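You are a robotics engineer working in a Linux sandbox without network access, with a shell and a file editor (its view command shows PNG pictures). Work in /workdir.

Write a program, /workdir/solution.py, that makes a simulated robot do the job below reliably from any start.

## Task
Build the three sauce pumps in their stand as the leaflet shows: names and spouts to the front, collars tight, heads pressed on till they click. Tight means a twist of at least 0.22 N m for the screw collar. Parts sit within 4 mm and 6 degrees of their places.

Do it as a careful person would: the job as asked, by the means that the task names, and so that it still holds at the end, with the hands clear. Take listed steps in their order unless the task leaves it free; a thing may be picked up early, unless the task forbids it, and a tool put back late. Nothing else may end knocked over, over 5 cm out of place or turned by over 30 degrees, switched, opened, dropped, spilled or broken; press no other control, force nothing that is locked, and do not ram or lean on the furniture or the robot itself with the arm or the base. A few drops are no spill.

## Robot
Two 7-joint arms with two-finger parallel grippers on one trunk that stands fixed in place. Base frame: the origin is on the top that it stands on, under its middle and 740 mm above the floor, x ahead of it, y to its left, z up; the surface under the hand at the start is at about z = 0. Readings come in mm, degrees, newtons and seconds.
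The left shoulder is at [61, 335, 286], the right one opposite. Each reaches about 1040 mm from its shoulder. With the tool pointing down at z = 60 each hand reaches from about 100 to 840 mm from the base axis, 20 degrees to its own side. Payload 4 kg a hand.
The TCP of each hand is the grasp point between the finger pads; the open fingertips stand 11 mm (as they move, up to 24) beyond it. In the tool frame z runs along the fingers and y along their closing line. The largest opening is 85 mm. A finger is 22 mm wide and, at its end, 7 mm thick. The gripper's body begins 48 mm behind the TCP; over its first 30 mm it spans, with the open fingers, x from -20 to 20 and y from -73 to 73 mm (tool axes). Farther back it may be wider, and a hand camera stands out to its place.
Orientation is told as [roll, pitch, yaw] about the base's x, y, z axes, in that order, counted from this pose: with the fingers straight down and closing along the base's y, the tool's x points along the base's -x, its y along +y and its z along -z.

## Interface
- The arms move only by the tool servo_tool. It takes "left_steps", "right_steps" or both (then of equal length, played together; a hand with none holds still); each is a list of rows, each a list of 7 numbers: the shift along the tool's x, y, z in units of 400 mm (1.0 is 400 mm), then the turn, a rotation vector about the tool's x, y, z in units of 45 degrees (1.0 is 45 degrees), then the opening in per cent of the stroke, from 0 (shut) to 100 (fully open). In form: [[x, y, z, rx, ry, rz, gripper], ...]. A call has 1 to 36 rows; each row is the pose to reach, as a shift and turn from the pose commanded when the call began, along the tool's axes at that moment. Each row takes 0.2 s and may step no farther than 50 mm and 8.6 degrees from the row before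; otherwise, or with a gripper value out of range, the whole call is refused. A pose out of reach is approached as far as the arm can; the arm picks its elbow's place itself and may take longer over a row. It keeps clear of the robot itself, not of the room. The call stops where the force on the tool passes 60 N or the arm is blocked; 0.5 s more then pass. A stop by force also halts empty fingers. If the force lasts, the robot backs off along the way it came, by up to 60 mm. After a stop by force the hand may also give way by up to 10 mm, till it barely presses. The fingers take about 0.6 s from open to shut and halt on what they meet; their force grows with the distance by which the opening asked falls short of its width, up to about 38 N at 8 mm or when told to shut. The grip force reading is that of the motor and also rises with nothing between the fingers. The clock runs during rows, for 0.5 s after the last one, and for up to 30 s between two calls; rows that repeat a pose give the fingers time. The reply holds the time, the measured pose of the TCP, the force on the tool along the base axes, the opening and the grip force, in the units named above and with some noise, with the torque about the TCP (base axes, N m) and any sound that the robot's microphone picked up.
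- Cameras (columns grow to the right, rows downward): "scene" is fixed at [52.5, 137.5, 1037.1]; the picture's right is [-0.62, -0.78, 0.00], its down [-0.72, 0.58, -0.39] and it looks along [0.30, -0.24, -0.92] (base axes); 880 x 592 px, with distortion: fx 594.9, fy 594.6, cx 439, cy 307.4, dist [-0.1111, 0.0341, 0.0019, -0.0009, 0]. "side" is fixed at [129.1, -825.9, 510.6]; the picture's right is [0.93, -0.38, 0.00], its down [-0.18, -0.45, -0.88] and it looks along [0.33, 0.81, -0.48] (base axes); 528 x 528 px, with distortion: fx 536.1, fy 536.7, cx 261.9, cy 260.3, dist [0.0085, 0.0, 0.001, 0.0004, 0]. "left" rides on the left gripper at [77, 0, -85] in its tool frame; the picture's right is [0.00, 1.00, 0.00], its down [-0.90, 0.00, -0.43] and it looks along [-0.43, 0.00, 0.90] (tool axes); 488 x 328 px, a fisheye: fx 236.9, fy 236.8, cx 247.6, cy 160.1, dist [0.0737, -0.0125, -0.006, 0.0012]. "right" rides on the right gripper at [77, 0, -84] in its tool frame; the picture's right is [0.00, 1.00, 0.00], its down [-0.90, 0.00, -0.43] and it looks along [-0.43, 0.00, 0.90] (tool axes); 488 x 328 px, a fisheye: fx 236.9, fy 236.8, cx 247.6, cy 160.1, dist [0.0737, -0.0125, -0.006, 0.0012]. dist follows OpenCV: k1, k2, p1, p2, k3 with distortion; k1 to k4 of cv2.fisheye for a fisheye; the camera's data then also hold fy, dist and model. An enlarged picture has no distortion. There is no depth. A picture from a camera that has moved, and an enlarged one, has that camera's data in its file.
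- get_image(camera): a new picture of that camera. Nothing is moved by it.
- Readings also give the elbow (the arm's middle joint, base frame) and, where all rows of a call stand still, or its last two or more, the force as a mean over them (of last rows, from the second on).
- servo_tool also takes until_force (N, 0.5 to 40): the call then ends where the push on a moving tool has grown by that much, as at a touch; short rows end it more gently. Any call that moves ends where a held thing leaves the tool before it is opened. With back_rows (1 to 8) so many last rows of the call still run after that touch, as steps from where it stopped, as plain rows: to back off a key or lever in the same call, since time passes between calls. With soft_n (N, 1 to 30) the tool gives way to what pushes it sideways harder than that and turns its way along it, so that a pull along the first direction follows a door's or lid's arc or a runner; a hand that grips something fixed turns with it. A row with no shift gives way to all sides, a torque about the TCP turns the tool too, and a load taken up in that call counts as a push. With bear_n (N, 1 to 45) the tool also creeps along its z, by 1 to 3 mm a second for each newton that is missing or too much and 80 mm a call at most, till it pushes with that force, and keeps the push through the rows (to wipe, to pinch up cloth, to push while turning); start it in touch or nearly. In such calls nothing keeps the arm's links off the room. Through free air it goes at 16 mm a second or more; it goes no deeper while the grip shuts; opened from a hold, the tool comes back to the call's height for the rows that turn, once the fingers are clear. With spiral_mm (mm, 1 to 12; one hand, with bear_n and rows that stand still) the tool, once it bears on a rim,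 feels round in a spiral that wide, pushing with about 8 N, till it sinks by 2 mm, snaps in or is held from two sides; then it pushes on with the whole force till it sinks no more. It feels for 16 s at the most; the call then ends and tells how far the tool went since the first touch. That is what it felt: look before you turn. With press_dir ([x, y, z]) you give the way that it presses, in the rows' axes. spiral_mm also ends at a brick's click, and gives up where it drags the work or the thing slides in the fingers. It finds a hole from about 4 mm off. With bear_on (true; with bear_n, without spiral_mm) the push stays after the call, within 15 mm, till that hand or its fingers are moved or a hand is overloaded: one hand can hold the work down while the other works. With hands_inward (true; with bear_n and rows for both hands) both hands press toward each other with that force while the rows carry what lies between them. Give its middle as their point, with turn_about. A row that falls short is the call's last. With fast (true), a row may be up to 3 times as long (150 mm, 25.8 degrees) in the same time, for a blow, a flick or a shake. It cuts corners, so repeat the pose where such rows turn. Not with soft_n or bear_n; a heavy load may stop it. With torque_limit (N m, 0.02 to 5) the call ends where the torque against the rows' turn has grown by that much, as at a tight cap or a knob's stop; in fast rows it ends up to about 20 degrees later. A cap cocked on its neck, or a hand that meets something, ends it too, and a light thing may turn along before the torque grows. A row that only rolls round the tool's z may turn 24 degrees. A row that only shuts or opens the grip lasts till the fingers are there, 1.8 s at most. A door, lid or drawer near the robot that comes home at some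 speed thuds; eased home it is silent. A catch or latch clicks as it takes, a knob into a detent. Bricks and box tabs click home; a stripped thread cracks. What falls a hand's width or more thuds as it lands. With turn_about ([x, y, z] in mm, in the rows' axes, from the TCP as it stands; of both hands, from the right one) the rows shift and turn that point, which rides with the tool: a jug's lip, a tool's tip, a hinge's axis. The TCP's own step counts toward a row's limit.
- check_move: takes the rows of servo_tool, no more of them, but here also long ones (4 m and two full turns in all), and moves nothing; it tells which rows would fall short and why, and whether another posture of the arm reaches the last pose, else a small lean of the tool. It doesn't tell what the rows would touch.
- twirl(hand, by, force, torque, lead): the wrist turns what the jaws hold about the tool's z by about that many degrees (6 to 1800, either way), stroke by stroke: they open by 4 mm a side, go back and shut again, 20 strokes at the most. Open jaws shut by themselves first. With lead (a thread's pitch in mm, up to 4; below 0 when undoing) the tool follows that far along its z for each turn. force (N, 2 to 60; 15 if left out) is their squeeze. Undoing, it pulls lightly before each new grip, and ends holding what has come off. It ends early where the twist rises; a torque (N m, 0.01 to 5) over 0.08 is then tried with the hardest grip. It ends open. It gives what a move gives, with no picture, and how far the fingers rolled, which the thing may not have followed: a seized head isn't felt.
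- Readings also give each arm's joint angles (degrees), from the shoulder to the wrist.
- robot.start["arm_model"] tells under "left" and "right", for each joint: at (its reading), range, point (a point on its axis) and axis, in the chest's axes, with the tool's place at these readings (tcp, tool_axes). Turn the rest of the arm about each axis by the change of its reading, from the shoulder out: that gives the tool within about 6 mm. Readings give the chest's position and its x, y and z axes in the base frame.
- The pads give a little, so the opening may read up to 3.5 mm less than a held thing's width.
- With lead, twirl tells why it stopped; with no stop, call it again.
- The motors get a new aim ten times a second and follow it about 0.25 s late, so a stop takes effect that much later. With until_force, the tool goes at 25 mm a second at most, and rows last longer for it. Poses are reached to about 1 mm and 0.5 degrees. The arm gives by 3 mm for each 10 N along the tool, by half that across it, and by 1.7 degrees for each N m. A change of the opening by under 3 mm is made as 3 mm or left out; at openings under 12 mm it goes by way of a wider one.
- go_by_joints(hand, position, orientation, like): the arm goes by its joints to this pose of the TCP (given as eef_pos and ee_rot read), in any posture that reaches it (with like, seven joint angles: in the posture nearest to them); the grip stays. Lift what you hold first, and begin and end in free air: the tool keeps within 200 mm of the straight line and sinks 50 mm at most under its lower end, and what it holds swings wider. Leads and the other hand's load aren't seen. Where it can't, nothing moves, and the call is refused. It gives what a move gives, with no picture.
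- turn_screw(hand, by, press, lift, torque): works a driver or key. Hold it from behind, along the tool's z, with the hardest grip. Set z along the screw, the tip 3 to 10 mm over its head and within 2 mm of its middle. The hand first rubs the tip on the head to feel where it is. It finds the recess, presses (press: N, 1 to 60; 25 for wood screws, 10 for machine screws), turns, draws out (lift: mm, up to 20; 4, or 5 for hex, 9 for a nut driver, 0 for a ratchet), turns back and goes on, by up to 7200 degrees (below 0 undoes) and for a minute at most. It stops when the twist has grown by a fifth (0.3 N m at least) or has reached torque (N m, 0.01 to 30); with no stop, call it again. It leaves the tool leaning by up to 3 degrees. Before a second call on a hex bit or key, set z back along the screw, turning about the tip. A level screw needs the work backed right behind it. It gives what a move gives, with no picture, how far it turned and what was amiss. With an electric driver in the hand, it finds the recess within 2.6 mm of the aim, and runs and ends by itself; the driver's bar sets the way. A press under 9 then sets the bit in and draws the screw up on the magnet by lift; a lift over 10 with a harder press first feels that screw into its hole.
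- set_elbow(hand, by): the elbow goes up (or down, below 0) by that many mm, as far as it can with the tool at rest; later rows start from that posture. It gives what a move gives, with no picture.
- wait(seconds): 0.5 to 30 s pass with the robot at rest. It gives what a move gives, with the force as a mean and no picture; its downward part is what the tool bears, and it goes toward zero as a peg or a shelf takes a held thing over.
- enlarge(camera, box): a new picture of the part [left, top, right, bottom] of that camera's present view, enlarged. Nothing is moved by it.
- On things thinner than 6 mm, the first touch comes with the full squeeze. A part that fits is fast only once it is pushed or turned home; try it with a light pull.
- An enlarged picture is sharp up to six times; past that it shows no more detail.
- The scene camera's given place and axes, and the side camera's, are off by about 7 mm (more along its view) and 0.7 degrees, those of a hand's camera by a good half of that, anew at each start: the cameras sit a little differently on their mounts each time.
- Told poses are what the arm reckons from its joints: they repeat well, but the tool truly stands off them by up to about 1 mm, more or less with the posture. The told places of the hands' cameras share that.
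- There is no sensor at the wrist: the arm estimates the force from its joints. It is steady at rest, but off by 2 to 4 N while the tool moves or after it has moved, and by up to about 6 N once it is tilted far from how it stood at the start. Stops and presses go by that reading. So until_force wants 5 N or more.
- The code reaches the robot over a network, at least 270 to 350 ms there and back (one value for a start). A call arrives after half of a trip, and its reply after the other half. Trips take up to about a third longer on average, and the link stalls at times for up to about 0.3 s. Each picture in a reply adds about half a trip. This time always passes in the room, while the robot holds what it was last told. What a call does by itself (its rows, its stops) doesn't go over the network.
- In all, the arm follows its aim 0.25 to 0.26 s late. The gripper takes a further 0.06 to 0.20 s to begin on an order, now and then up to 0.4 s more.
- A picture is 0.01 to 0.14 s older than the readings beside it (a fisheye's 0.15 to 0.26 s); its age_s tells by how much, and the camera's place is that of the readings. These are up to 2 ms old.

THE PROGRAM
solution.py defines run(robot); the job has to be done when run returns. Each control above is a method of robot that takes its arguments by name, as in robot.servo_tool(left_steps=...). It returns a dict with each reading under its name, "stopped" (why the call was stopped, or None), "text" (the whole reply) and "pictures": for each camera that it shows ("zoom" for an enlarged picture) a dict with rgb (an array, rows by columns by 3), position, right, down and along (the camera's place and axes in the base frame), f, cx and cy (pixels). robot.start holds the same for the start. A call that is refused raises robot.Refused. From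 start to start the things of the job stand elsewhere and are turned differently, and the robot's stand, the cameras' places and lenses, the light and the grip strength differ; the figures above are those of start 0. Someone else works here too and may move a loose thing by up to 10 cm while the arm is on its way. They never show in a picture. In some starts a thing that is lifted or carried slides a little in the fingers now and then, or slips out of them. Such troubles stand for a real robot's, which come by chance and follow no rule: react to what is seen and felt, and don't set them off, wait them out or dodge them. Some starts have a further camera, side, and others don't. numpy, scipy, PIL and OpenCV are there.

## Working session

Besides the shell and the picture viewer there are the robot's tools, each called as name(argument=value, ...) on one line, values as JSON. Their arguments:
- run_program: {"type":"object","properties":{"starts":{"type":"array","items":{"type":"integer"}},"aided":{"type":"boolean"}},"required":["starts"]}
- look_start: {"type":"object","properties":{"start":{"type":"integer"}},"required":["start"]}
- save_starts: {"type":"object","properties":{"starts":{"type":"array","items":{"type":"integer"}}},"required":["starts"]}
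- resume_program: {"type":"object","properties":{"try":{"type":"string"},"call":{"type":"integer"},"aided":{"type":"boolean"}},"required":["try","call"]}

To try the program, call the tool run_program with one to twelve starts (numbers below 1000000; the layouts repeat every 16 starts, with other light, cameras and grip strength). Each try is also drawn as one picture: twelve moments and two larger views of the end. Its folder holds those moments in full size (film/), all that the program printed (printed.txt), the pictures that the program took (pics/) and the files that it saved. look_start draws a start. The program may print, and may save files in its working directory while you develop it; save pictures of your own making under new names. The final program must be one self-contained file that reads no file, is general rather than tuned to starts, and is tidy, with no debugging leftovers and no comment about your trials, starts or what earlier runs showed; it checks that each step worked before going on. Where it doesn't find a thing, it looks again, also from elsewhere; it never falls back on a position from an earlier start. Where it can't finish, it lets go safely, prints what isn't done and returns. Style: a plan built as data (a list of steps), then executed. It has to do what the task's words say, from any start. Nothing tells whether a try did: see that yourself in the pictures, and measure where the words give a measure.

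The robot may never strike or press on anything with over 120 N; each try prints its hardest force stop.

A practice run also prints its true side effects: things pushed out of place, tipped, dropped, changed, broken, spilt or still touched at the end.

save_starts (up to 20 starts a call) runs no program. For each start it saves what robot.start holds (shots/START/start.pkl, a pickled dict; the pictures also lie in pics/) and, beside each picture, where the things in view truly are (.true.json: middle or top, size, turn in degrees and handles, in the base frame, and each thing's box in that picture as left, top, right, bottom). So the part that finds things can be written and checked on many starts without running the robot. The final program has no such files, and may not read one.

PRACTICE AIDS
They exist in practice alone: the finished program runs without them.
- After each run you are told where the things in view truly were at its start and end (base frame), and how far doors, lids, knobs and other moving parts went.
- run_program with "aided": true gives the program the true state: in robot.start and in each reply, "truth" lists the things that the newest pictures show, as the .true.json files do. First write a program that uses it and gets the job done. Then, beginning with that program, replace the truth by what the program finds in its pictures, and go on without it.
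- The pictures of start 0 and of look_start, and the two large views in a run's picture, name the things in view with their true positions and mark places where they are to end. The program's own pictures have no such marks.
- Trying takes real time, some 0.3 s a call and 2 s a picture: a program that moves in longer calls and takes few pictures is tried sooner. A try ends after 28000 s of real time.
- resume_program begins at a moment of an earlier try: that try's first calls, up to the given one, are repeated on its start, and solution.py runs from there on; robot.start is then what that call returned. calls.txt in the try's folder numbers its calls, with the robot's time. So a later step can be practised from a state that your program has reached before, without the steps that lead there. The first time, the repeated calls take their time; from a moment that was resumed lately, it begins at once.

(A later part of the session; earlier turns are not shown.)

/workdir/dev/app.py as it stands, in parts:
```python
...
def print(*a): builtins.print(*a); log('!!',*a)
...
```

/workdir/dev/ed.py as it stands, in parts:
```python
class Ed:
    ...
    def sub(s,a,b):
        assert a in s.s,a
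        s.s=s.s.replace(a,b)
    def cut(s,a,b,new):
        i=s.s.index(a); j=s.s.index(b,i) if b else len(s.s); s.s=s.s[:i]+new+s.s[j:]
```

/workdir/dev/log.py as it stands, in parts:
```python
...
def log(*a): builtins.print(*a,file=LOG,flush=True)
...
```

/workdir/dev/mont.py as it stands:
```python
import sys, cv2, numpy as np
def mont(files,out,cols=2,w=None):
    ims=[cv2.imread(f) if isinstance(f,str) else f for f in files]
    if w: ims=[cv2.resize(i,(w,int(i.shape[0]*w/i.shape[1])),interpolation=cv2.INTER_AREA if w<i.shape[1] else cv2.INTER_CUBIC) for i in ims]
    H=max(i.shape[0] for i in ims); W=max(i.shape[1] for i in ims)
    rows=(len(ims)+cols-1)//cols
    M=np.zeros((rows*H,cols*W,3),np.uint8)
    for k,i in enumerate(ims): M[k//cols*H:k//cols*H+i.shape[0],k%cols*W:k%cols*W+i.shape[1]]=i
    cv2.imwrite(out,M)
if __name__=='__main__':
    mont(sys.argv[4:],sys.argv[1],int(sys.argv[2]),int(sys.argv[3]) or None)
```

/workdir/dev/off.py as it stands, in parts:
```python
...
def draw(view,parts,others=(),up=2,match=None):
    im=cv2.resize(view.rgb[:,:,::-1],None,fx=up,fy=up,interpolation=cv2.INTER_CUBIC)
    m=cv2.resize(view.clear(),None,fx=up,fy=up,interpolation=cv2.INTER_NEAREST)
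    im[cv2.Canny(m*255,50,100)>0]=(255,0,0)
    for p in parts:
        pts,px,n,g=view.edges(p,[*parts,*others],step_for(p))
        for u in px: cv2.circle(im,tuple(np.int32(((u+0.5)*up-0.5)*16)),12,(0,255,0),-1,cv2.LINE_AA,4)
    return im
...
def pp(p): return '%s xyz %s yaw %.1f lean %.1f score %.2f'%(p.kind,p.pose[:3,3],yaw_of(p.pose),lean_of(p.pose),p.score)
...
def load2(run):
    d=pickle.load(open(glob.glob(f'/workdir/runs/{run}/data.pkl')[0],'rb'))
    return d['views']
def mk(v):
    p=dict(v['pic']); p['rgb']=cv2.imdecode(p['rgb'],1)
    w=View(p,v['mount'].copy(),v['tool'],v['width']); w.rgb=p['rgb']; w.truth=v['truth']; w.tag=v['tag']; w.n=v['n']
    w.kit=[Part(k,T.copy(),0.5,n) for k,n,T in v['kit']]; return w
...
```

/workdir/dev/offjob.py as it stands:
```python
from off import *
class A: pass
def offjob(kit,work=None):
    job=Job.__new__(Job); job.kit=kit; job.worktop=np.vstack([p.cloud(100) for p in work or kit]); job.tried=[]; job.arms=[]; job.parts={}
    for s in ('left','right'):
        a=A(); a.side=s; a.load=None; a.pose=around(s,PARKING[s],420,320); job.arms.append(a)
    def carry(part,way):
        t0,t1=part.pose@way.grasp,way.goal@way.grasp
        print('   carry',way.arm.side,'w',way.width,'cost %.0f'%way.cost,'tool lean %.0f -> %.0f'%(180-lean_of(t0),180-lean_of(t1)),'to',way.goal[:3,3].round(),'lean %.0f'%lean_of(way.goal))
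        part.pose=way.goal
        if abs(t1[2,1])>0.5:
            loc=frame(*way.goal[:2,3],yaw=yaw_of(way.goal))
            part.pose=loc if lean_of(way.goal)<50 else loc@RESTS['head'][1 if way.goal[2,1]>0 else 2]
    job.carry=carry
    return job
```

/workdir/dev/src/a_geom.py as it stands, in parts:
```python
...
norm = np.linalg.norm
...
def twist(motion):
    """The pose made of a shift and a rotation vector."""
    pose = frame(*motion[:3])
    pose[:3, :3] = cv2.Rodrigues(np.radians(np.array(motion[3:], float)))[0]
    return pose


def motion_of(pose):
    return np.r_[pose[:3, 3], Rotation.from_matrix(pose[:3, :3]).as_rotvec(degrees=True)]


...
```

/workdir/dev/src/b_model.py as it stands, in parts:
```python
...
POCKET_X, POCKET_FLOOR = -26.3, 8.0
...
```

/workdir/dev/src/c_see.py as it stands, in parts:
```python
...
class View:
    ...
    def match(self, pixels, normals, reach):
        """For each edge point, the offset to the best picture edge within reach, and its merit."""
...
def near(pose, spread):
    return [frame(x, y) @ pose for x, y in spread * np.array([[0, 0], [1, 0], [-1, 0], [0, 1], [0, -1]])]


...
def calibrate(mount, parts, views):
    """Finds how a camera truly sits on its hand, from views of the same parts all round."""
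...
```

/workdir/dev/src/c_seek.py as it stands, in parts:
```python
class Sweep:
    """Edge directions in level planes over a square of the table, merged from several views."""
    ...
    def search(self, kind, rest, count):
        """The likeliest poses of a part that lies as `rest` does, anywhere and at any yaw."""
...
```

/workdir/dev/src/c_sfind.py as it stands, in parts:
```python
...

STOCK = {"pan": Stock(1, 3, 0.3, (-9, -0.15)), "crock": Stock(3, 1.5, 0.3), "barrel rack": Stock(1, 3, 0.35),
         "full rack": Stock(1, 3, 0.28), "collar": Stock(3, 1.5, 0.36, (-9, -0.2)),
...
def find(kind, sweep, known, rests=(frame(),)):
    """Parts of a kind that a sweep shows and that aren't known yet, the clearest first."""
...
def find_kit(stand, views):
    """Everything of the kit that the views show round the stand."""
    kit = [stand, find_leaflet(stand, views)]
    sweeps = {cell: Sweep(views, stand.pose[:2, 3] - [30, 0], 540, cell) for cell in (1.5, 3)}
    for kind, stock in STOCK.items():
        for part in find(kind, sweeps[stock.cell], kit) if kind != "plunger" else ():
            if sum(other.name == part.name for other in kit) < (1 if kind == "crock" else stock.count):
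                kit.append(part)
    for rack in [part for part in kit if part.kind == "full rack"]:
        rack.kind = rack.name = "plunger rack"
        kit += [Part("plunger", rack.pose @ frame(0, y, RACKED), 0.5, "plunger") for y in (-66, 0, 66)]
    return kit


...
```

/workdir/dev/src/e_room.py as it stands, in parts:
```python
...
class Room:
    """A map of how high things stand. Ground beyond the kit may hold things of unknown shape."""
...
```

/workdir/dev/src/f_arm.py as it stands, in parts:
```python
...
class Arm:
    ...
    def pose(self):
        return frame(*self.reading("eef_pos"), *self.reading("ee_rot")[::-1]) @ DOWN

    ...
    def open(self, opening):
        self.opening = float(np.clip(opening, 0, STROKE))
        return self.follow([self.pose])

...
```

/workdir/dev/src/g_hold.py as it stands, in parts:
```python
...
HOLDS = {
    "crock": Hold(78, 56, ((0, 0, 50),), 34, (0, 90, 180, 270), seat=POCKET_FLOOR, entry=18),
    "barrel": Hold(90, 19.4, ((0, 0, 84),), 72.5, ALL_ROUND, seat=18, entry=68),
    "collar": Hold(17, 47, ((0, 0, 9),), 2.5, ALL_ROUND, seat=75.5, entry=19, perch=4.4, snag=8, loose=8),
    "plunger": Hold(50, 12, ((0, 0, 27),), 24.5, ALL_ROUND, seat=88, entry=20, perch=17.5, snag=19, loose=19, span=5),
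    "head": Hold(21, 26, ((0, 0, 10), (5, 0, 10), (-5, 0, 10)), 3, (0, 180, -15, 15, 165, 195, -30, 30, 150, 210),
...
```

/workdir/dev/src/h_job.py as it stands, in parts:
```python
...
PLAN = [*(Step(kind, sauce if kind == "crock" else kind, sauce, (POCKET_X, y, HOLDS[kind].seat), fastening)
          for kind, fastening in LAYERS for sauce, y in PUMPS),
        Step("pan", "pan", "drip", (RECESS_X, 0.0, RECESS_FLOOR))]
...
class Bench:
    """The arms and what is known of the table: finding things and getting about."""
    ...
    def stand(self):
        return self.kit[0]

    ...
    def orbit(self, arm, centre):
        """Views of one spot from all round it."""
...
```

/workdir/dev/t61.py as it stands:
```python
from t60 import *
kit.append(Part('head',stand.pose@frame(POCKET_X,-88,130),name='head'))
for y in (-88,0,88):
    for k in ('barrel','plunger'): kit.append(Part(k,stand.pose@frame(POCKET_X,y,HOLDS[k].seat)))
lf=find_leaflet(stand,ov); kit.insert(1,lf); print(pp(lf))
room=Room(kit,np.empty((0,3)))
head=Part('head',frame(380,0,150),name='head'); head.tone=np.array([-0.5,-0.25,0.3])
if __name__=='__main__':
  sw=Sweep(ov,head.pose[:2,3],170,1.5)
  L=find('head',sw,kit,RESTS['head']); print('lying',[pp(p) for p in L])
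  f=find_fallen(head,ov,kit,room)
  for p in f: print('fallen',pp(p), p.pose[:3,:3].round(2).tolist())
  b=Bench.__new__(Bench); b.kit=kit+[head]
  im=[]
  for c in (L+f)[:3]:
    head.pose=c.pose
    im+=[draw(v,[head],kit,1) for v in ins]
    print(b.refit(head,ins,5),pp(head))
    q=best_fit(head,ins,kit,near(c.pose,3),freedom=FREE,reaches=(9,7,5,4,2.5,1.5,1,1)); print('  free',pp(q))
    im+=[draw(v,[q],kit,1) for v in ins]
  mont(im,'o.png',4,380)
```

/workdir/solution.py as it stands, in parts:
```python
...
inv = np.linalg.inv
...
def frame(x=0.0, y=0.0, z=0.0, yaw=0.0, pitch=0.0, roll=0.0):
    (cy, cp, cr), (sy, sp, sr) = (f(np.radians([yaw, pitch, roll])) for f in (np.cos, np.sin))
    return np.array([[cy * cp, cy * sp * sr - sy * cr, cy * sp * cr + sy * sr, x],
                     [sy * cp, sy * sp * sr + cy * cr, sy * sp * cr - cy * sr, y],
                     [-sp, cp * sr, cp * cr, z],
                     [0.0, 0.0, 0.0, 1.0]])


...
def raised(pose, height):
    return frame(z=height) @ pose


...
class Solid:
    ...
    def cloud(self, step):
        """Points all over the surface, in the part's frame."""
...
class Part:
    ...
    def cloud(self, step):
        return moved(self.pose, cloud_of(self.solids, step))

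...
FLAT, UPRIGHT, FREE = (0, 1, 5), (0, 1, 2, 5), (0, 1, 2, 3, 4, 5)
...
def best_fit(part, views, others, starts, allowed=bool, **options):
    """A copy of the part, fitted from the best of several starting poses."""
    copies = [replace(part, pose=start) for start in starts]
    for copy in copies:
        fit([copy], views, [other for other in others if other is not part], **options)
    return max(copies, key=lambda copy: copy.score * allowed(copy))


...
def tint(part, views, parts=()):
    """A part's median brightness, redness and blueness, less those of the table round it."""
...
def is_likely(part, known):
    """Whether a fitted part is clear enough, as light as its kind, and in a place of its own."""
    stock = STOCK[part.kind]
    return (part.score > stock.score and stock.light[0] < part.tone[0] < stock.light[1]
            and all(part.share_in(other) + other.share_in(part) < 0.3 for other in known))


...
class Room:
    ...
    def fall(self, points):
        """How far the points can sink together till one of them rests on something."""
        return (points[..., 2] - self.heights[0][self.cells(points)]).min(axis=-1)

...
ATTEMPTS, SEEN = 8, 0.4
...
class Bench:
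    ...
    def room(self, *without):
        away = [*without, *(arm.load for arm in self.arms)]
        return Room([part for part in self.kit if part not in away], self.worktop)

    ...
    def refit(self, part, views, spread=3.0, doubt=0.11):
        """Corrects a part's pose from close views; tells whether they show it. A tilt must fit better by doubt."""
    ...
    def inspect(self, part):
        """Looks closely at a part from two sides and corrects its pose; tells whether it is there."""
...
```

View /workdir/dev/o.png

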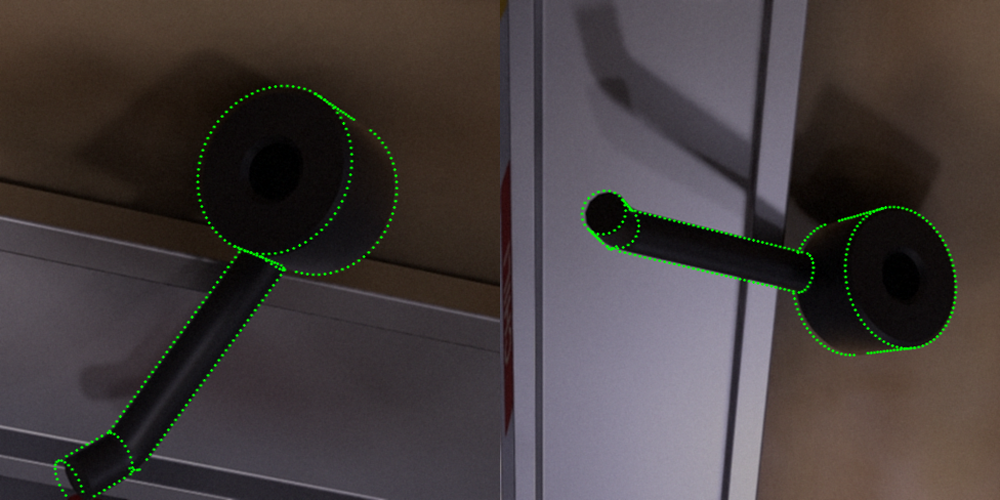

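```bash
cd /workdir/dev; cat x3.py; echo ------; cat res2.py; echo ------; cat res.py; echo -----; cat ed.py; cat mk.sh; ls x*.py; ls ../runs | tr '\n' ' '
```

```text
DROPPED=set(); RNG=np.random.default_rng(); NOW=[None]; FAILED=set()
WANT={'mustard barrel','chili collar','mustard plunger','steak head','chili head'}
_follow=Arm.follow
def follow(s,poses,**o):
    if s.load is not None and STACK[-2:]==['set_in','peek'] and len(poses)>6 and NOW[0] in WANT-DROPPED:
        DROPPED.add(NOW[0]); k=int(RNG.integers(2,len(poses)//2+1)); part=s.load
        _follow(s,poses[:k]); s.opening=s.width+4; s.load=None
        _follow(s,poses[k:k+3]); part.pose=s.pose@inv(s.grasp); part.score=0
        raise Setback('TEST DROP from %s'%part.pose[:3,3])
    return _follow(s,poses,**o)
Arm.follow=follow
_p2=Job.persist
def p2(s,title,*a):
    NOW[0]=str(title); pump=getattr(title,'pump','')
    if pump in FAILED and title.kind!='head': return True
    if pump in FAILED: return True
    if not _p2(s,title,*a): print('FAILED',title); FAILED.add(pump)
    return True
Job.persist=p2
------
"""python dev/res.py RUN STEP [experiment.py]: builds solution.py so that it carries on from that step of that run."""
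import sys,re,pickle,base64,subprocess
sys.path.insert(0,'dev')
from off import *
run,title=sys.argv[1:3]
L=open(f'runs/{run}/log.txt').read()
i=L.index('!! %s: TEST DROP'%title); drop=[float(x) for x in re.search(r'from \[(.*?)\]',L[i:])[1].split()]
calls=re.findall(r'^   #(\d+) ([lr]) ',L[:i],re.M); n=int(calls[-1][0])
vs=load2(run); v=[v for v in vs if v['n']>n+1][0]
first=[v for v in vs if not v['tag'].startswith('survey')][0]
mounts={s:[u for u in vs if u['side']==s][-1]['mount'] for s in ('left','right')}
for s in mounts: mounts[s]=twist(eval(re.search(r'mount %s (.*)'%s,L)[1]))
state=dict(kit=v['kit'],first=first['kit'],mounts=mounts,title=title,drop=drop)
open('dev/state.py','w').write('STATE=%r\n'%base64.b64encode(pickle.dumps(state))+'''
import base64
def resumed(robot):
    st=pickle.loads(base64.b64decode(STATE))
    robot.start['pictures']={s:robot.get_image(camera=s)['pictures'][s] for s in ('left','right')}
    job=Job(robot); JOB[0]=job
    job.kit=[Part(k,T,0.5,n) for k,n,T in st['kit']]
    job.worktop=np.vstack([Part(k,T).cloud(100) for k,n,T in st['first']])
    for a in job.arms: a.mount[:]=st['mounts'][a.side]; a.opening=min(a.width,STROKE)
    k=[str(s) for s in PLAN].index(st['title'])
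    for s in PLAN[:k]:
        seat=job.stand.pose@frame(*s.place)
        job.parts[s]=min((p for p in job.kit if p.name==s.name),key=lambda p:norm((p.pose-seat)[:3,3])); job.fast.add(s); job.named.add(job.parts[s])
    job.parts[PLAN[k]]=p=min((p for p in job.kit if p.name==PLAN[k].name),key=lambda p:norm(p.pose[:3,3]-st['drop'])); p.score=0
    return job,PLAN[k:k+1]
def _run(robot):
    job,todo=resumed(robot)
    job.survey=job.make_room=lambda:None
    globals()['Job']=lambda robot:job; globals()['PLAN']=todo
    _first(robot)
''')
subprocess.run('cat dev/log.py dev/state.py %s > dev/app.py; sh dev/mk.sh dev/app.py'%' '.join(sys.argv[3:]),shell=True)
print('resume',run,'call',n)
------
"""python dev/res.py RUN STEP [experiment.py]: builds solution.py so that it carries on from that step of that run."""
import sys,re,pickle,base64,subprocess
sys.path.insert(0,'dev')
from off import *
run,title=sys.argv[1:3]
L=open(f'runs/{run}/log.txt').read()
i=L.index('==== STEP '+title)
calls=re.findall(r'^   #(\d+) ([lr]) ',L[:i],re.M); n=int(calls[-1][0])
vs=load2(run); v=[v for v in vs if v['n']>n+1][0]
first=[v for v in vs if not v['tag'].startswith('survey')][0]
mounts={s:[u for u in vs if u['side']==s][-1]['mount'] for s in ('left','right')}
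for s in mounts: mounts[s]=twist(eval(re.search(r'mount %s (.*)'%s,L)[1]))
state=dict(kit=v['kit'],first=first['kit'],mounts=mounts,title=title)
open('dev/state.py','w').write('STATE=%r\n'%base64.b64encode(pickle.dumps(state))+'''
import base64
def resumed(robot):
    st=pickle.loads(base64.b64decode(STATE))
    robot.start['pictures']={s:robot.get_image(camera=s)['pictures'][s] for s in ('left','right')}
    job=Job(robot); JOB[0]=job
    job.kit=[Part(k,T,0.5,n) for k,n,T in st['kit']]
    job.worktop=np.vstack([Part(k,T).cloud(100) for k,n,T in st['first']])
    for a in job.arms: a.mount[:]=st['mounts'][a.side]; a.opening=min(a.width,STROKE)
    k=[str(s) for s in PLAN].index(st['title'])
    for s in PLAN[:k]:
        seat=job.stand.pose@frame(*s.place)
        job.parts[s]=min((p for p in job.kit if p.name==s.name),key=lambda p:norm((p.pose-seat)[:3,3])); job.fast.add(s); job.named.add(job.parts[s])
    return job,PLAN[k:]
def _run(robot):
    job,todo=resumed(robot)
    job.survey=job.make_room=lambda:None
    globals()['Job']=lambda robot:job; globals()['PLAN']=todo
    _first(robot)
''')
subprocess.run('cat dev/log.py dev/state.py %s > dev/app.py; sh dev/mk.sh dev/app.py'%' '.join(sys.argv[3:]),shell=True)
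print('resume',run,'call',n)
-----
class Ed:
    def __init__(s,name): s.p='/workdir/dev/'+(name if name.startswith('log') else 'src/'+name)+'.py'; s.s=open(s.p).read()
    def __enter__(s): return s
    def __exit__(s,t,*a):
        if t is None: open(s.p,'w').write(s.s)
    def sub(s,a,b):
        assert a in s.s,a
        s.s=s.s.replace(a,b)
    def cut(s,a,b,new):
        i=s.s.index(a); j=s.s.index(b,i) if b else len(s.s); s.s=s.s[:i]+new+s.s[j:]
cd /workdir && cat dev/src/*.py "$@" > solution.py && python3 -m py_compile solution.py && wc -l solution.py
x1.py
x2.py
x3.py
x4.py
x5.py
x6.py
002_start7 003_start2 004_start1 005_start2 006_start2 007_start2 008_start2 010_start2 010_start5 011_start21 012_start16 012_start17 012_start19 012_start20 012_start22 012_start23 012_start24 012_start25 012_start28 012_start30 013_start2 013_start7 014_start64 014_start65 014_start67 014_start68 014_start7 014_start72 014_start73 014_start74 014_start78 014_start79 015_start64 015_start65 015_start67 015_start68 015_start74 015_start78 016_start74 017_start64 017_start67 017_start68 017_start7 017_start72 017_start73 017_start74 017_start78 018_start73 019_start73 020_start64 020_start82 020_start85 020_start86 020_start91 020_start92 020_start93 020_start95 021_start64 021_start65 021_start73 021_start85 021_start91 021_start95 022_start100 022_start101 022_start102 022_start103 022_start104 022_start105 022_start106 022_start107 023_start101 024_start101 025_start108 025_start109 025_start110 025_start111 025_start112 025_start113 025_start114 025_start115 026_start73 027_start73 028_start73 029_start116 029_start117 029_start118 029_start119 029_start120 029_start121 029_start122 029_start123 030_start109 031_start124 031_start125 031_start126 031_start127 031_start128 031_start129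 031_start130 031_start133 
```

```bash
cd /workdir/dev; cp -r src src_v9; cp ../solution.py solution_v9.py; python - <<'E'
from ed import Ed
with Ed('c_sfind') as e:
    e.cut("        found.append(best_fit(part, views, known, poses[np.argsort(-merit)[:40]]","def lies_behind",'''        found.append(fit_at_rest(part, views, known, poses[np.argsort(-merit)[:40]], room))
    return [copy for copy in found if is_likely(replace(copy, tone=tint(copy, views, known)), known)]


def find_rolled(part, views, known, room):
    """A copy of a sighted part, fitted as if it lay along the same line, but rolled over or propped up."""
    surface = part.cloud(6)
    x, y = np.linalg.eigh(np.cov(surface[:, :2].T))[1][:, -1]
    line = frame(*surface.mean(0), yaw=np.degrees(np.arctan2(y, x)))
    poses = [line @ frame(pitch=pitch, roll=roll) @ inv(line) @ part.pose
             for pitch in (0, 18, -18) for roll in range(0, 360, 30)]
    starts = [raised(pose, -room.fall(replace(part, pose=pose).cloud(3))) for pose in poses]
    return fit_at_rest(part, views, known, starts, room)


def fit_at_rest(part, views, known, starts, room):
    """A copy of a part, fitted in any attitude. Its score is 0 if it doesn't rest on anything."""
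    rests = lambda copy: abs(room.fall(copy.cloud(3))) < 6
    found = best_fit(part, views, known, starts, rests, freedom=FREE, reaches=(9, 7, 5, 4, 3, 2, 1.5))
    return replace(found, score=found.score * rests(found))


''')
    e.sub("np.random.default_rng(0)","np.random.default_rng()")
with Ed('h_job') as e:
    e.sub('''                part.pose = found.pose
                if self.inspect(part):
                    return
''','''                part.pose = found.pose
                views = self.close_views(part)
                self.refit(part, views, 5)
                rolled = find_rolled(part, views, self.kit, self.room(part))
                if rolled.score > max(part.score, SEEN) + 0.06:
                    part.pose, part.score = rolled.pose, rolled.score
                if part.score:
                    return
''')
    e.sub('''    def inspect(self, part):
        """Looks closely at a part from two sides and corrects its pose; tells whether it is there."""
''','''    def close_views(self, part):
        """Views of a part from two sides."""
''')
    e.sub("        return bool(views) and self.refit(part, views, 5)\n","        return views\n")
    e.sub("if not self.inspect(other)]","if not self.refit(other, self.close_views(other), 5)]")
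with Ed('log') as e:
    e.sub("'inspect'","'close_views'")
    e.sub("_let=lettering","""_fr=find_rolled
def find_rolled(*a):
    r=_fr(*a); log('  rolled',pp(r)); return r
_let=lettering""")
E
grep -n "inspect" src/*.py x*.py offjob.py; grep -l "inspect" ../runs/*/log.txt | tr '\n' ' '; grep -c "refit inspect" ../runs/*/log.txt | grep -v ":0" | tr '\n' ' '
```

```text
x6.py:20:        job.inspect(pan)
../runs/025_start108/log.txt ../runs/025_start110/log.txt ../runs/025_start111/log.txt ../runs/025_start113/log.txt ../runs/025_start115/log.txt ../runs/026_start73/log.txt ../runs/027_start73/log.txt ../runs/028_start73/log.txt ../runs/030_start109/log.txt ../runs/025_start108/log.txt:3 ../runs/025_start110/log.txt:3 ../runs/025_start111/log.txt:3 ../runs/025_start113/log.txt:2 ../runs/025_start115/log.txt:1 ../runs/026_start73/log.txt:5 ../runs/027_start73/log.txt:9 ../runs/028_start73/log.txt:10 ../runs/030_start109/log.txt:2 
```

```bash
cd /workdir/dev; cat > t63.py <<'E'
from off import *
import re
im=[]
for run in sys.argv[1:]:
    L=open(f'../runs/{run}/log.txt').read().split('\n'); vs=load2(run)
    for i,l in enumerate(L):
        m=re.match(r'  refit inspect (\d) (\w+) (\w+) \[(.*?)\]',l)
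        if not m: continue
        pics=[int(re.search(r'picture (\d+)',x)[1]) for x in L[:i] if re.match(r'   #\d+ picture',x)][-int(m[1]):]
        W=[mk(vs[k]) for k in pics]; kit=W[-1].kit; at=np.array(m[4].split(),float)
        part=min((p for p in kit if p.name==m[3]),key=lambda p:norm(p.pose[:3,3]-at)); part.score=0
        b=Bench.__new__(Bench); b.kit=kit; room=Room([p for p in kit if p is not part],np.empty((0,3)))
        b.refit(part,W,5); t=time.time(); r=find_rolled(part,W,kit,room)
        take=r.score>max(part.score,SEEN)+0.06
        print(run,pics,m[2],'|',pp(part),'|',pp(r),'TAKE'*int(take),'%.0fs'%(time.time()-t),flush=True)
        if take: im+=[draw(W[0],[part],kit,1),draw(W[-1],[part],kit,1),draw(W[0],[r],kit,1),draw(W[-1],[r],kit,1)]
if im: mont(im,'o_%s.png'%sys.argv[1],4,380)
E
export OMP_NUM_THREADS=1; python t63.py 025_start108 025_start110 025_start111 025_start113 025_start115 026_start73 030_start109 > a.txt 2>&1 & python t63.py 027_start73 028_start73 > b.txt 2>&1; wait; cat a.txt b.txt | cut -c1-220
cat > t64.py <<'E'
from t62 import *
for start in (frame(353.73,41.81,0,-26.9),frame(350,38,0,-35)@frame(z=21,roll=180)):
    head.pose=start; t=time.time(); r=find_rolled(head,ins,kit,room); print(pp(r),time.time()-t)
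E
python t64.py | tail -2
```

```text
025_start108 [134, 135] True | head xyz [ 334.47 -312.9     0.  ] yaw -179.8 lean 0.0 score 0.67 | head xyz [ 334.54 -313.18   -0.15] yaw 180.0 lean 1.1 score 0.65  4s
025_start108 [162, 163] True | pan xyz [ 259.02 -144.17    0.  ] yaw 173.7 lean 0.0 score 0.58 | pan xyz [ 263.39 -143.1    26.47] yaw -7.2 lean 149.6 score 0.58  3s
025_start108 [172, 173] True | pan xyz [ 263.88 -108.57    0.  ] yaw 174.2 lean 0.0 score 0.74 | pan xyz [ 263.32 -108.36    1.6 ] yaw 174.0 lean 1.2 score 0.72  3s
025_start110 [90, 91] True | barrel xyz [ 272.21 -762.04    4.64] yaw -129.3 lean 78.7 score 0.64 | barrel xyz [ 272.17 -761.84    4.36] yaw -108.9 lean 78.5 score 0.62  5s
025_start110 [149, 150] True | head xyz [ 327.1  -714.8    16.67] yaw 111.8 lean 176.5 score 0.41 | head xyz [ 327.31 -715.22   -0.34] yaw 117.8 lean 0.5 score 0.58 TAKE 4s
025_start110 [160, 161] True | head xyz [ 207.19 -743.96    0.  ] yaw -30.5 lean 0.0 score 0.66 | head xyz [ 207.13 -743.98   -0.17] yaw -30.4 lean 0.2 score 0.66  4s
025_start111 [49, 50] True | crock xyz [452.93 274.07   0.  ] yaw 35.7 lean 0.0 score 0.65 | crock xyz [453.32 274.45   0.52] yaw 35.3 lean 0.7 score 0.64  3s
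025_start111 [63, 64] True | crock xyz [444.53 257.53   0.  ] yaw 7.5 lean 0.0 score 0.61 | crock xyz [424.53 247.26  81.91] yaw 151.8 lean 148.8 score 0.22  3s
025_start111 [119, 120] True | collar xyz [388.18 222.45   0.9 ] yaw 174.2 lean 1.5 score 0.77 | collar xyz [387.88 222.36   0.76] yaw 174.2 lean 0.2 score 0.79  3s
025_start113 [139, 140] True | head xyz [ 430.46 -569.79   -0.22] yaw -166.7 lean 0.6 score 0.64 | head xyz [ 430.57 -569.65   -0.02] yaw -166.8 lean 0.3 score 0.64  4s
025_start113 [160, 161] True | head xyz [ 409.07 -661.36    0.  ] yaw 46.3 lean 0.0 score 0.64 | head xyz [ 409.12 -661.51    0.16] yaw 46.3 lean 0.5 score 0.64  4s
025_start115 [49] True | crock xyz [121.92  30.93   0.  ] yaw 85.1 lean 0.0 score 0.55 | crock xyz [120.74  29.99  -3.85] yaw 84.2 lean 1.2 score 0.58  2s
026_start73 [6, 7] True | plunger xyz [ 362.15 -753.38    6.  ] yaw 26.1 lean 90.0 score 0.60 | plunger xyz [ 360.82 -758.     71.95] yaw -88.7 lean 78.1 score 0.16  2s
026_start73 [8, 9] True | head xyz [ 397.01 -641.56    0.  ] yaw 176.3 lean 0.0 score 0.70 | head xyz [ 397.15 -641.46   -0.14] yaw 176.3 lean 0.3 score 0.68  4s
026_start73 [10, 11] True | head xyz [ 506.5  -640.59    0.  ] yaw -171.9 lean 0.0 score 0.66 | head xyz [ 506.55 -640.52    0.01] yaw -171.8 lean 0.4 score 0.65  4s
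026_start73 [12, 13] True | head xyz [ 259.34 -661.8     0.  ] yaw 155.4 lean 0.0 score 0.70 | head xyz [ 259.4  -661.79    0.11] yaw 155.3 lean 0.3 score 0.69  4s
026_start73 [20, 21] True | plunger xyz [ 313.81 -735.46    7.67] yaw 128.1 lean 95.4 score 0.47 | plunger xyz [ 315.32 -734.47    5.21] yaw 128.9 lean 88.5 score 0.60 TAKE 3s
030_start109 [25, 26] True | pan xyz [ 385.57 -210.42    9.  ] yaw -2.4 lean 0.0 score 0.61 | pan xyz [ 378.77 -218.03  199.74] yaw -158.3 lean 139.3 score 0.45  2s
030_start109 [37, 38] True | pan xyz [ 387.34 -218.62   12.18] yaw -2.5 lean 1.7 score 0.76 | pan xyz [ 390.05 -211.32  195.39] yaw -165.5 lean 145.0 score 0.27  1s
027_start73 [6, 7] True | head xyz [ 480.33 -625.96   19.8 ] yaw -179.6 lean 149.5 score 0.48 | head xyz [ 479.85 -628.19   21.42] yaw 172.1 lean 134.8 score 0.44  4s
027_start73 [8, 9] True | head xyz [ 397.2 -641.6    0. ] yaw 176.3 lean 0.0 score 0.69 | head xyz [ 397.38 -641.45   -0.22] yaw 176.3 lean 0.4 score 0.69  4s
027_start73 [19, 20] True | head xyz [ 479.72 -627.7    21.28] yaw -178.8 lean 137.2 score 0.67 | head xyz [ 479.36 -628.16   23.21] yaw -178.7 lean 139.7 score 0.47  4s
027_start73 [27, 28] True | head xyz [ 479.68 -627.85   20.51] yaw -179.1 lean 137.3 score 0.68 | head xyz [ 479.39 -628.27   22.81] yaw -178.4 lean 139.7 score 0.46  4s
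027_start73 [35, 36] True | head xyz [ 479.62 -627.86   21.03] yaw -179.1 lean 137.3 score 0.68 | head xyz [ 479.62 -628.14   22.95] yaw -178.3 lean 140.1 score 0.46  4s
027_start73 [43, 44] True | head xyz [ 479.73 -627.74   20.89] yaw -179.0 lean 137.3 score 0.67 | head xyz [ 479.48 -628.06   22.94] yaw -178.5 lean 140.3 score 0.46  4s
027_start73 [51, 52] True | head xyz [ 479.94 -627.58   20.46] yaw -179.2 lean 137.3 score 0.66 | head xyz [ 479.55 -628.06   23.14] yaw -178.1 lean 140.5 score 0.46  4s
027_start73 [59, 60] True | head xyz [ 479.38 -628.01   21.52] yaw -179.1 lean 137.3 score 0.68 | head xyz [ 479.61 -628.04   23.27] yaw -178.2 lean 142.0 score 0.46  4s
027_start73 [67, 68] True | head xyz [ 479.57 -627.89   21.07] yaw -179.1 lean 137.3 score 0.69 | head xyz [ 479.56 -628.14   23.04] yaw -178.2 lean 140.3 score 0.46  4s
028_start73 [6, 7] True | head xyz [ 480.25 -626.06   20.04] yaw -179.8 lean 148.7 score 0.49 | head xyz [ 479.62 -628.17   22.55] yaw -179.1 lean 139.4 score 0.43  4s
028_start73 [8, 9] True | head xyz [ 397.11 -641.57    0.  ] yaw 176.3 lean 0.0 score 0.68 | head xyz [ 397.37 -641.38   -0.39] yaw 176.3 lean 0.4 score 0.68  4s
028_start73 [19, 20] True | head xyz [ 420.88 -618.82    0.04] yaw 173.0 lean 9.9 score 0.44 | head xyz [ 415.97 -626.93   21.24] yaw 173.5 lean 136.8 score 0.66 TAKE 4s
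028_start73 [21, 22] True | head xyz [ 259.25 -661.83    0.  ] yaw 155.3 lean 0.0 score 0.69 | head xyz [ 259.44 -661.82   -0.03] yaw 155.2 lean 0.5 score 0.68  4s
028_start73 [23, 24] True | plunger xyz [ 361.98 -753.36    6.  ] yaw -153.9 lean 90.0 score 0.60 | plunger xyz [ 359.48 -757.78   70.8 ] yaw 136.1 lean 75.4 score 0.17  2s
028_start73 [31, 32] True | head xyz [ 434.66 -635.98   13.  ] yaw 168.7 lean 90.0 score 0.58 | head xyz [ 434.63 -636.05   13.3 ] yaw 168.4 lean 90.1 score 0.57  4s
028_start73 [33, 34] True | head xyz [ 259.17 -661.65    0.  ] yaw 155.4 lean 0.0 score 0.70 | head xyz [ 259.05 -661.72    0.4 ] yaw 155.3 lean 0.1 score 0.69  4s
028_start73 [35, 36] True | plunger xyz [ 362.06 -753.35    6.  ] yaw -153.9 lean 90.0 score 0.61 | plunger xyz [ 361.18 -755.34   72.49] yaw 26.4 lean 81.7 score 0.14  2s
028_start73 [43, 44] True | head xyz [ 372.41 -631.2    13.  ] yaw 171.5 lean 90.0 score 0.60 | head xyz [ 372.53 -631.07   12.88] yaw 171.7 lean 89.3 score 0.58  4s
028_start73 [54, 55] True | head xyz [ 281.8  -533.02    0.  ] yaw -15.6 lean 0.0 score 0.69 | head xyz [ 281.87 -532.78   -0.12] yaw -15.6 lean 0.8 score 0.69  4s
head xyz [347.58  34.52  21.18] yaw -30.1 lean 128.6 score 0.56 3.563709020614624
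head xyz [347.24  33.93  21.05] yaw -31.5 lean 124.1 score 0.44 3.6620867252349854
```

```bash
cd /workdir/dev; python - <<'E'
from ed import Ed
with Ed('c_sfind') as e:
    e.sub('''    found = best_fit(part, views, known, starts, rests, freedom=FREE, reaches=(9, 7, 5, 4, 3, 2, 1.5))
''','''    rough = best_fit(part, views, known, starts, rests, freedom=FREE, reaches=(9, 7, 5, 4, 3, 2, 1.5))
    found = best_fit(part, views, known, tilted(rough.pose), rests, freedom=FREE, reaches=(6, 4, 2.5, 1.5, 1.5))
''')
with Ed('c_see') as e:
    e.sub('''def all_near(''','''def tilted(pose):
    return [pose @ frame(z=40) @ twist([0, 0, 0, *turn[:2, 3], 0]) @ frame(z=-40) for turn in near(frame(), 7)]


def all_near(''')
with Ed('h_job') as e:
    e.sub('''            tipped = [found.pose @ frame(z=40) @ twist([0, 0, 0, *turn[:2, 3], 0]) @ frame(z=-40)
                      for turn in near(frame(), 7)]
''','')
    e.sub("self.kit, tipped, freedom","self.kit, tilted(found.pose), freedom")
    e.sub("rolled.score > max(part.score, SEEN) + 0.06","rolled.score > max(part.score + 0.1, SEEN + 0.05)")
E
sed -i 's/take=r.score>max(part.score,SEEN)+0.06/take=r.score>max(part.score+0.1,SEEN+0.05)/' t63.py
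export OMP_NUM_THREADS=1; (python t63.py 025_start108 025_start110 026_start73 030_start109; python t64.py | tail -2) > a.txt 2>&1 & python t63.py 027_start73 028_start73 > b.txt 2>&1; wait; cat a.txt b.txt | sed 's/xyz \[[^]]*\]//g' | cut -c1-160; grep -n "" ../runs/031_start127/calls.txt | sed -n 515,523p; sed -n 1,200p src/h_job.py | grep -n "def refit" -A16
```

```text
025_start108 [134, 135] True | head  yaw -179.8 lean 0.0 score 0.67 | head  yaw 179.8 lean 2.0 score 0.64  4s
025_start108 [162, 163] True | pan  yaw 173.7 lean 0.0 score 0.58 | pan  yaw -6.9 lean 149.5 score 0.59  3s
025_start108 [172, 173] True | pan  yaw 174.2 lean 0.0 score 0.74 | pan  yaw 173.9 lean 0.8 score 0.73  3s
025_start110 [90, 91] True | barrel  yaw -129.3 lean 78.7 score 0.64 | barrel  yaw -107.9 lean 77.9 score 0.63  6s
025_start110 [149, 150] True | head  yaw 111.8 lean 176.5 score 0.41 | head  yaw 117.8 lean 0.9 score 0.59 TAKE 4s
025_start110 [160, 161] True | head  yaw -30.5 lean 0.0 score 0.66 | head  yaw -30.4 lean 0.2 score 0.66  4s
026_start73 [6, 7] True | plunger  yaw 26.1 lean 90.0 score 0.60 | plunger  yaw -97.7 lean 75.5 score 0.00  2s
026_start73 [8, 9] True | head  yaw 176.3 lean 0.0 score 0.70 | head  yaw 176.3 lean 0.3 score 0.69  4s
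026_start73 [10, 11] True | head  yaw -171.9 lean 0.0 score 0.66 | head  yaw -171.9 lean 0.3 score 0.65  4s
026_start73 [12, 13] True | head  yaw 155.4 lean 0.0 score 0.70 | head  yaw 155.3 lean 0.3 score 0.70  4s
026_start73 [20, 21] True | plunger  yaw 128.1 lean 95.4 score 0.47 | plunger  yaw 128.8 lean 88.5 score 0.60 TAKE 4s
030_start109 [25, 26] True | pan  yaw -2.4 lean 0.0 score 0.61 | pan  yaw -157.6 lean 138.6 score 0.42  2s
030_start109 [37, 38] True | pan  yaw -2.5 lean 1.7 score 0.76 | pan  yaw -162.6 lean 144.9 score 0.20  2s
head  yaw -30.2 lean 128.6 score 0.57 4.633230447769165
head  yaw -30.3 lean 128.1 score 0.56 4.555844783782959
027_start73 [6, 7] True | head  yaw -179.6 lean 149.5 score 0.48 | head  yaw 176.1 lean 133.1 score 0.34  4s
027_start73 [8, 9] True | head  yaw 176.3 lean 0.0 score 0.69 | head  yaw 176.3 lean 0.4 score 0.69  4s
027_start73 [19, 20] True | head  yaw -178.8 lean 137.2 score 0.67 | head  yaw -178.6 lean 139.7 score 0.47  4s
027_start73 [27, 28] True | head  yaw -179.1 lean 137.3 score 0.68 | head  yaw -178.9 lean 138.4 score 0.53  4s
027_start73 [35, 36] True | head  yaw -179.1 lean 137.3 score 0.68 | head  yaw -178.9 lean 138.5 score 0.53  4s
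027_start73 [43, 44] True | head  yaw -179.0 lean 137.3 score 0.67 | head  yaw -178.9 lean 138.2 score 0.50  4s
027_start73 [51, 52] True | head  yaw -179.2 lean 137.3 score 0.66 | head  yaw -178.9 lean 138.6 score 0.53  4s
027_start73 [59, 60] True | head  yaw -179.1 lean 137.3 score 0.68 | head  yaw -178.8 lean 139.0 score 0.55  4s
027_start73 [67, 68] True | head  yaw -179.1 lean 137.3 score 0.69 | head  yaw -178.8 lean 138.1 score 0.51  4s
028_start73 [6, 7] True | head  yaw -179.8 lean 148.7 score 0.49 | head  yaw -178.6 lean 141.1 score 0.44  4s
028_start73 [8, 9] True | head  yaw 176.3 lean 0.0 score 0.68 | head  yaw 176.3 lean 0.4 score 0.68  4s
028_start73 [19, 20] True | head  yaw 173.0 lean 9.9 score 0.44 | head  yaw 173.5 lean 136.7 score 0.66 TAKE 4s
028_start73 [21, 22] True | head  yaw 155.3 lean 0.0 score 0.69 | head  yaw 155.2 lean 0.6 score 0.69  5s
028_start73 [23, 24] True | plunger  yaw -153.9 lean 90.0 score 0.60 | plunger  yaw 135.0 lean 73.3 score 0.00  3s
028_start73 [31, 32] True | head  yaw 168.7 lean 90.0 score 0.58 | head  yaw 168.5 lean 92.2 score 0.59  5s
028_start73 [33, 34] True | head  yaw 155.4 lean 0.0 score 0.70 | head  yaw 155.3 lean 0.1 score 0.70  5s
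028_start73 [35, 36] True | plunger  yaw -153.9 lean 90.0 score 0.61 | plunger  yaw 25.9 lean 82.5 score 0.14  3s
028_start73 [43, 44] True | head  yaw 171.5 lean 90.0 score 0.60 | head  yaw 171.9 lean 91.8 score 0.60  5s
028_start73 [54, 55] True | head  yaw -15.6 lean 0.0 score 0.69 | head  yaw -15.6 lean 0.8 score 0.69  6s
515:515 1213.3 s servo_tool
516:516 1213.6 s enlarge
517:517 1216.5 s servo_tool
518:518 1217.5 s servo_tool
519:519 1219.9 s servo_tool
520:520 1221.1 s servo_tool
521:521 1226.3 s servo_tool
522:522 1231.8 s servo_tool
523:523 1233.8 s set_elbow
155:    def refit(self, part, views, spread=3.0, doubt=0.11):
156-        """Corrects a part's pose from close views; tells whether they show it. A tilt must fit better by doubt."""
157-        found = best_fit(part, views, self.kit, [start for pose in look_alikes(part) for start in near(pose, spread)])
158-        if part.kind in ROUND:
159-            found = best_fit(part, views, self.kit, [found.pose, *all_near(part.pose, 3.6)], reaches=(1.5, 1, 1))
160-        if len(views) > 1:
161-            higher = best_fit(part, views, self.kit, [raised(found.pose, z) for z in (0, 4, -4)], freedom=UPRIGHT)
162-            askew = best_fit(part, views, self.kit, tilted(found.pose), freedom=FREE, reaches=(6, 4, 2.5, 1.5, 1, 1))
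163-            found = max((found, 0), (higher, 0.05), (askew, doubt), key=lambda pair: pair[0].score - pair[1])[0]
164-        if found.score > SEEN:
165-            part.pose, part.score = found.pose, found.score
166-        return found.score > SEEN
167-
168-    def lose(self, part, reason):
169-        part.score, part.misses = 0, (*part.misses, part.pose)
170-        raise Setback(reason)
171-
```

```bash
cd /workdir/dev; cat > t65.py <<'E'
from t62 import *
import base64
for k in ('plunger rack','barrel rack'):
    r=find(k,Sweep([V(n,85) for n in (587,588,590,591,593,594,599,600,602,603,605,606,608,609,611,612,614,615)],(400,-200),300,3),kit)
    print([pp(p) for p in r]); kit+=r[:1]
for p in kit:
    p.name=p.kind
for p in kit:
    if p.kind=='crock': p.name={-88:'steak',0:'chili',88:'mustard'}[int(round((inv(stand.pose)@p.pose)[1,3]/88)*88)]
    if p.kind in ('crock','collar','barrel','plunger'): p.pose=stand.pose@frame(POCKET_X,round((inv(stand.pose)@p.pose)[1,3]/88)*88,HOLDS[p.kind].seat)
    print(pp(p))
head.pose=frame(380,0,150); kit.append(head)
first=[(p.kind,p.name,p.pose) for p in kit]+[('crock','x',frame(230,330)),('crock','x',frame(470,330))]
state=dict(kit=[(p.kind,p.name,p.pose) for p in kit],first=first,mounts={'left':np.eye(4),'right':mount},title='chili head',drop=[380,0,150])
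s=open('res2.py').read(); i=s.index("import base64\ndef resumed"); body=s[i:s.index("''')",i)]
body=body.replace("return job,PLAN[k:k+1]","""job.parts[PLAN[k]].tone=np.array([-0.56,-0.11,0.19])
    arm=job.arms[0]; close=job.orbit(arm,job.stand.pose[:2,3]-[20,0])
    calibrate(arm.mount,[replace(p) for p in job.kit if p.kind in ('stand','crock')][:3],close); log('left mount',motion_of(arm.mount))
    return job,PLAN[k:]""")
open('state.py','w').write('STATE=%r\n'%base64.b64encode(pickle.dumps(state))+body)
E
OMP_NUM_THREADS=1 python t65.py | tail -24; cd ..; sh dev/mk.sh dev/log.py dev/state.py
```

```text
stand xyz [435.7   38.22   0.  ] yaw 172.6 lean 0.0 score 0.38
mount [-2.02 -0.42 -4.12  0.35  0.01 -0.06] [np.float64(0.65), np.float64(0.56), np.float64(0.4), np.float64(0.64), np.float64(0.51), np.float64(0.56), np.float64(0.52), 0.0]
stand xyz [436.42  35.4    0.  ] yaw 173.0 lean 0.0 score 0.65
leaflet xyz [545.28  -2.77   0.  ] yaw 179.7 lean 0.0 score 0.51
pan xyz [203.19 -89.53   0.  ] yaw 95.6 lean 0.0 score 0.60
tone [-0.56 -0.11  0.19]
1954 solution.pyTraceback (most recent call last):
  File "/workdir/dev/t65.py", line 4, in <module>
    r=find(k,Sweep([V(n,85) for n in (587,588,590,591,593,594,599,600,602,603,605,606,608,609,611,612,614,615)],(400,-200),300,3),kit)
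  File "/workdir/dev/src/c_sfind.py", line 22, in find
    stock, found = STOCK[kind], []
                   ~~~~~^^^^^^
KeyError: 'plunger rack'
```

```bash
cd /workdir/dev; sed -i "s/^for k in ('plunger rack','barrel rack'):/STOCK['plunger rack']=STOCK['full rack']\nfor k in ('plunger rack','barrel rack'):/" t65.py; OMP_NUM_THREADS=1 python t65.py | tail -24; cd ..; sh dev/mk.sh dev/log.py dev/state.py
```

```text
leaflet xyz [545.28  -2.77   0.  ] yaw 179.7 lean 0.0 score 0.51
pan xyz [203.19 -89.53   0.  ] yaw 95.6 lean 0.0 score 0.60
tone [-0.56 -0.11  0.19]
['plunger rack xyz [225.93 -52.47   0.  ] yaw 96.3 lean 0.0 score 0.35', 'plunger rack xyz [204.93 -54.94   0.  ] yaw 96.3 lean 0.0 score 0.33']
['barrel rack xyz [ 418.05 -349.97    0.  ] yaw 91.2 lean 0.0 score 0.47']
stand xyz [436.42  35.4    0.  ] yaw 173.0 lean 0.0 score 0.65
leaflet xyz [545.28  -2.77   0.  ] yaw 179.7 lean 0.0 score 0.51
crock xyz [473.25 119.54   8.  ] yaw 173.0 lean 0.0 score 0.56
collar xyz [473.25 119.54  75.5 ] yaw 173.0 lean 0.0 score 0.40
crock xyz [462.52  32.2    8.  ] yaw 173.0 lean 0.0 score 0.64
collar xyz [462.52  32.2   75.5 ] yaw 173.0 lean 0.0 score 0.51
crock xyz [451.8  -55.15   8.  ] yaw 173.0 lean 0.0 score 0.56
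collar xyz [451.8  -55.15  75.5 ] yaw 173.0 lean 0.0 score 0.52
head xyz [473.25 119.54 130.  ] yaw 173.0 lean 0.0 score 0.00
barrel xyz [473.25 119.54  18.  ] yaw 173.0 lean 0.0 score 0.00
plunger xyz [473.25 119.54  88.  ] yaw 173.0 lean 0.0 score 0.00
barrel xyz [462.52  32.2   18.  ] yaw 173.0 lean 0.0 score 0.00
plunger xyz [462.52  32.2   88.  ] yaw 173.0 lean 0.0 score 0.00
barrel xyz [451.8  -55.15  18.  ] yaw 173.0 lean 0.0 score 0.00
plunger xyz [451.8  -55.15  88.  ] yaw 173.0 lean 0.0 score 0.00
head xyz [ 253.1 -156.2    0. ] yaw -177.4 lean 0.0 score 0.00
pan xyz [203.19 -89.53   0.  ] yaw 95.6 lean 0.0 score 0.60
plunger rack xyz [225.93 -52.47   0.  ] yaw 96.3 lean 0.0 score 0.35
barrel rack xyz [ 418.05 -349.97    0.  ] yaw 91.2 lean 0.0 score 0.47
1957 solution.py
```

```bash
cd /workdir/dev; sed -i "s/^head.pose=frame(380,0,150); kit.append(head)/head.pose=frame(380,0,150); kit.append(head); [p for p in kit if p.kind=='plunger rack'][0].pose=frame(412,-268,0,90)/" t65.py; OMP_NUM_THREADS=1 python t65.py | tail -1; cd ..; sh dev/mk.sh dev/log.py dev/state.py
```

```text
barrel rack xyz [ 418.05 -349.97    0.  ] yaw 91.2 lean 0.0 score 0.47
1957 solution.py
```

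resume_program(try="031_start127", call=521)

```text
start 127: the program ran to its end; ended at 1944 s after 201 calls; force stops 0; side effects: none; picture: runs/032_start127/film.png
truly, at the start (base frame, mm): pump stand middle [435.0, 35.0, 13.0], turned -97.0 degrees; steak crock middle [507.0, 300.0, 39.0], turned 38.0 degrees; pump barrel middle [284.0, -265.0, 45.0], turned -28.0 degrees; pump plunger middle [375.0, -266.0, 30.0], turned -98.0 degrees; chili crock middle [218.0, 97.0, 39.0], turned 72.0 degrees; pump barrel middle [595.0, -302.0, 45.0], turned -130.0 degrees; pump plunger middle [440.0, -275.0, 30.0], turned -98.0 degrees; mustard crock middle [206.0, 317.0, 39.0], turned -151.0 degrees; pump barrel middle [438.0, -404.0, 45.0], turned 160.0 degrees; pump plunger middle [506.0, -284.0, 30.0], turned -98.0 degrees; drip pan middle [202.0, -90.0, 9.0], turned -174.0 degrees; screw collar middle [410.0, 231.0, 9.0], turned -66.0 degrees; pump head middle [228.0, -157.0, 11.0], turned -87.0 degrees; screw collar middle [246.0, 193.0, 9.0], turned -75.0 degrees; pump head middle [388.0, -198.0, 11.0], turned -109.0 degrees; screw collar middle [331.0, 273.0, 9.0], turned -57.0 degrees
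truly, at the end (base frame, mm): pump stand middle [435.0, 35.0, 13.0], turned -97.0 degrees; steak crock middle [472.0, 120.0, 47.0], turned -96.0 degrees; pump barrel middle [471.0, 119.0, 63.0], turned -67.0 degrees; pump plunger middle [472.0, 120.0, 113.0], turned 52.0 degrees; chili crock middle [461.0, 32.0, 47.0], turned -96.0 degrees; pump barrel middle [462.0, 32.0, 63.0], turned 150.0 degrees; pump plunger middle [462.0, 32.0, 114.0], turned 38.0 degrees; mustard crock middle [450.0, -56.0, 47.0], turned -97.0 degrees; pump barrel middle [450.0, -56.0, 63.0], turned 113.0 degrees; pump plunger middle [450.0, -57.0, 113.0], turned 53.0 degrees; drip pan middle [202.0, -90.0, 9.0], turned -174.0 degrees; screw collar middle [472.0, 120.0, 84.0], turned -165.0 degrees; pump head middle [228.0, -157.0, 11.0], turned -87.0 degrees; screw collar middle [461.0, 32.0, 84.0], turned 106.0 degrees; pump head middle [448.0, 122.0, 141.0], turned -97.0 degrees; screw collar middle [450.0, -56.0, 84.0], turned -31.0 degrees
chili head: no hand can take it as it lies
chili head: no hand can take it as it lies
chili head: no hand can take it as it lies
chili head: no hand can take it as it lies
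chili head: no hand can take it as it lies
chili head: no hand can take it as it lies
chili head: no hand can take it as it lies
chili head: no hand can take it as it lies
Not done: chili head, mustard head, drip pan
```

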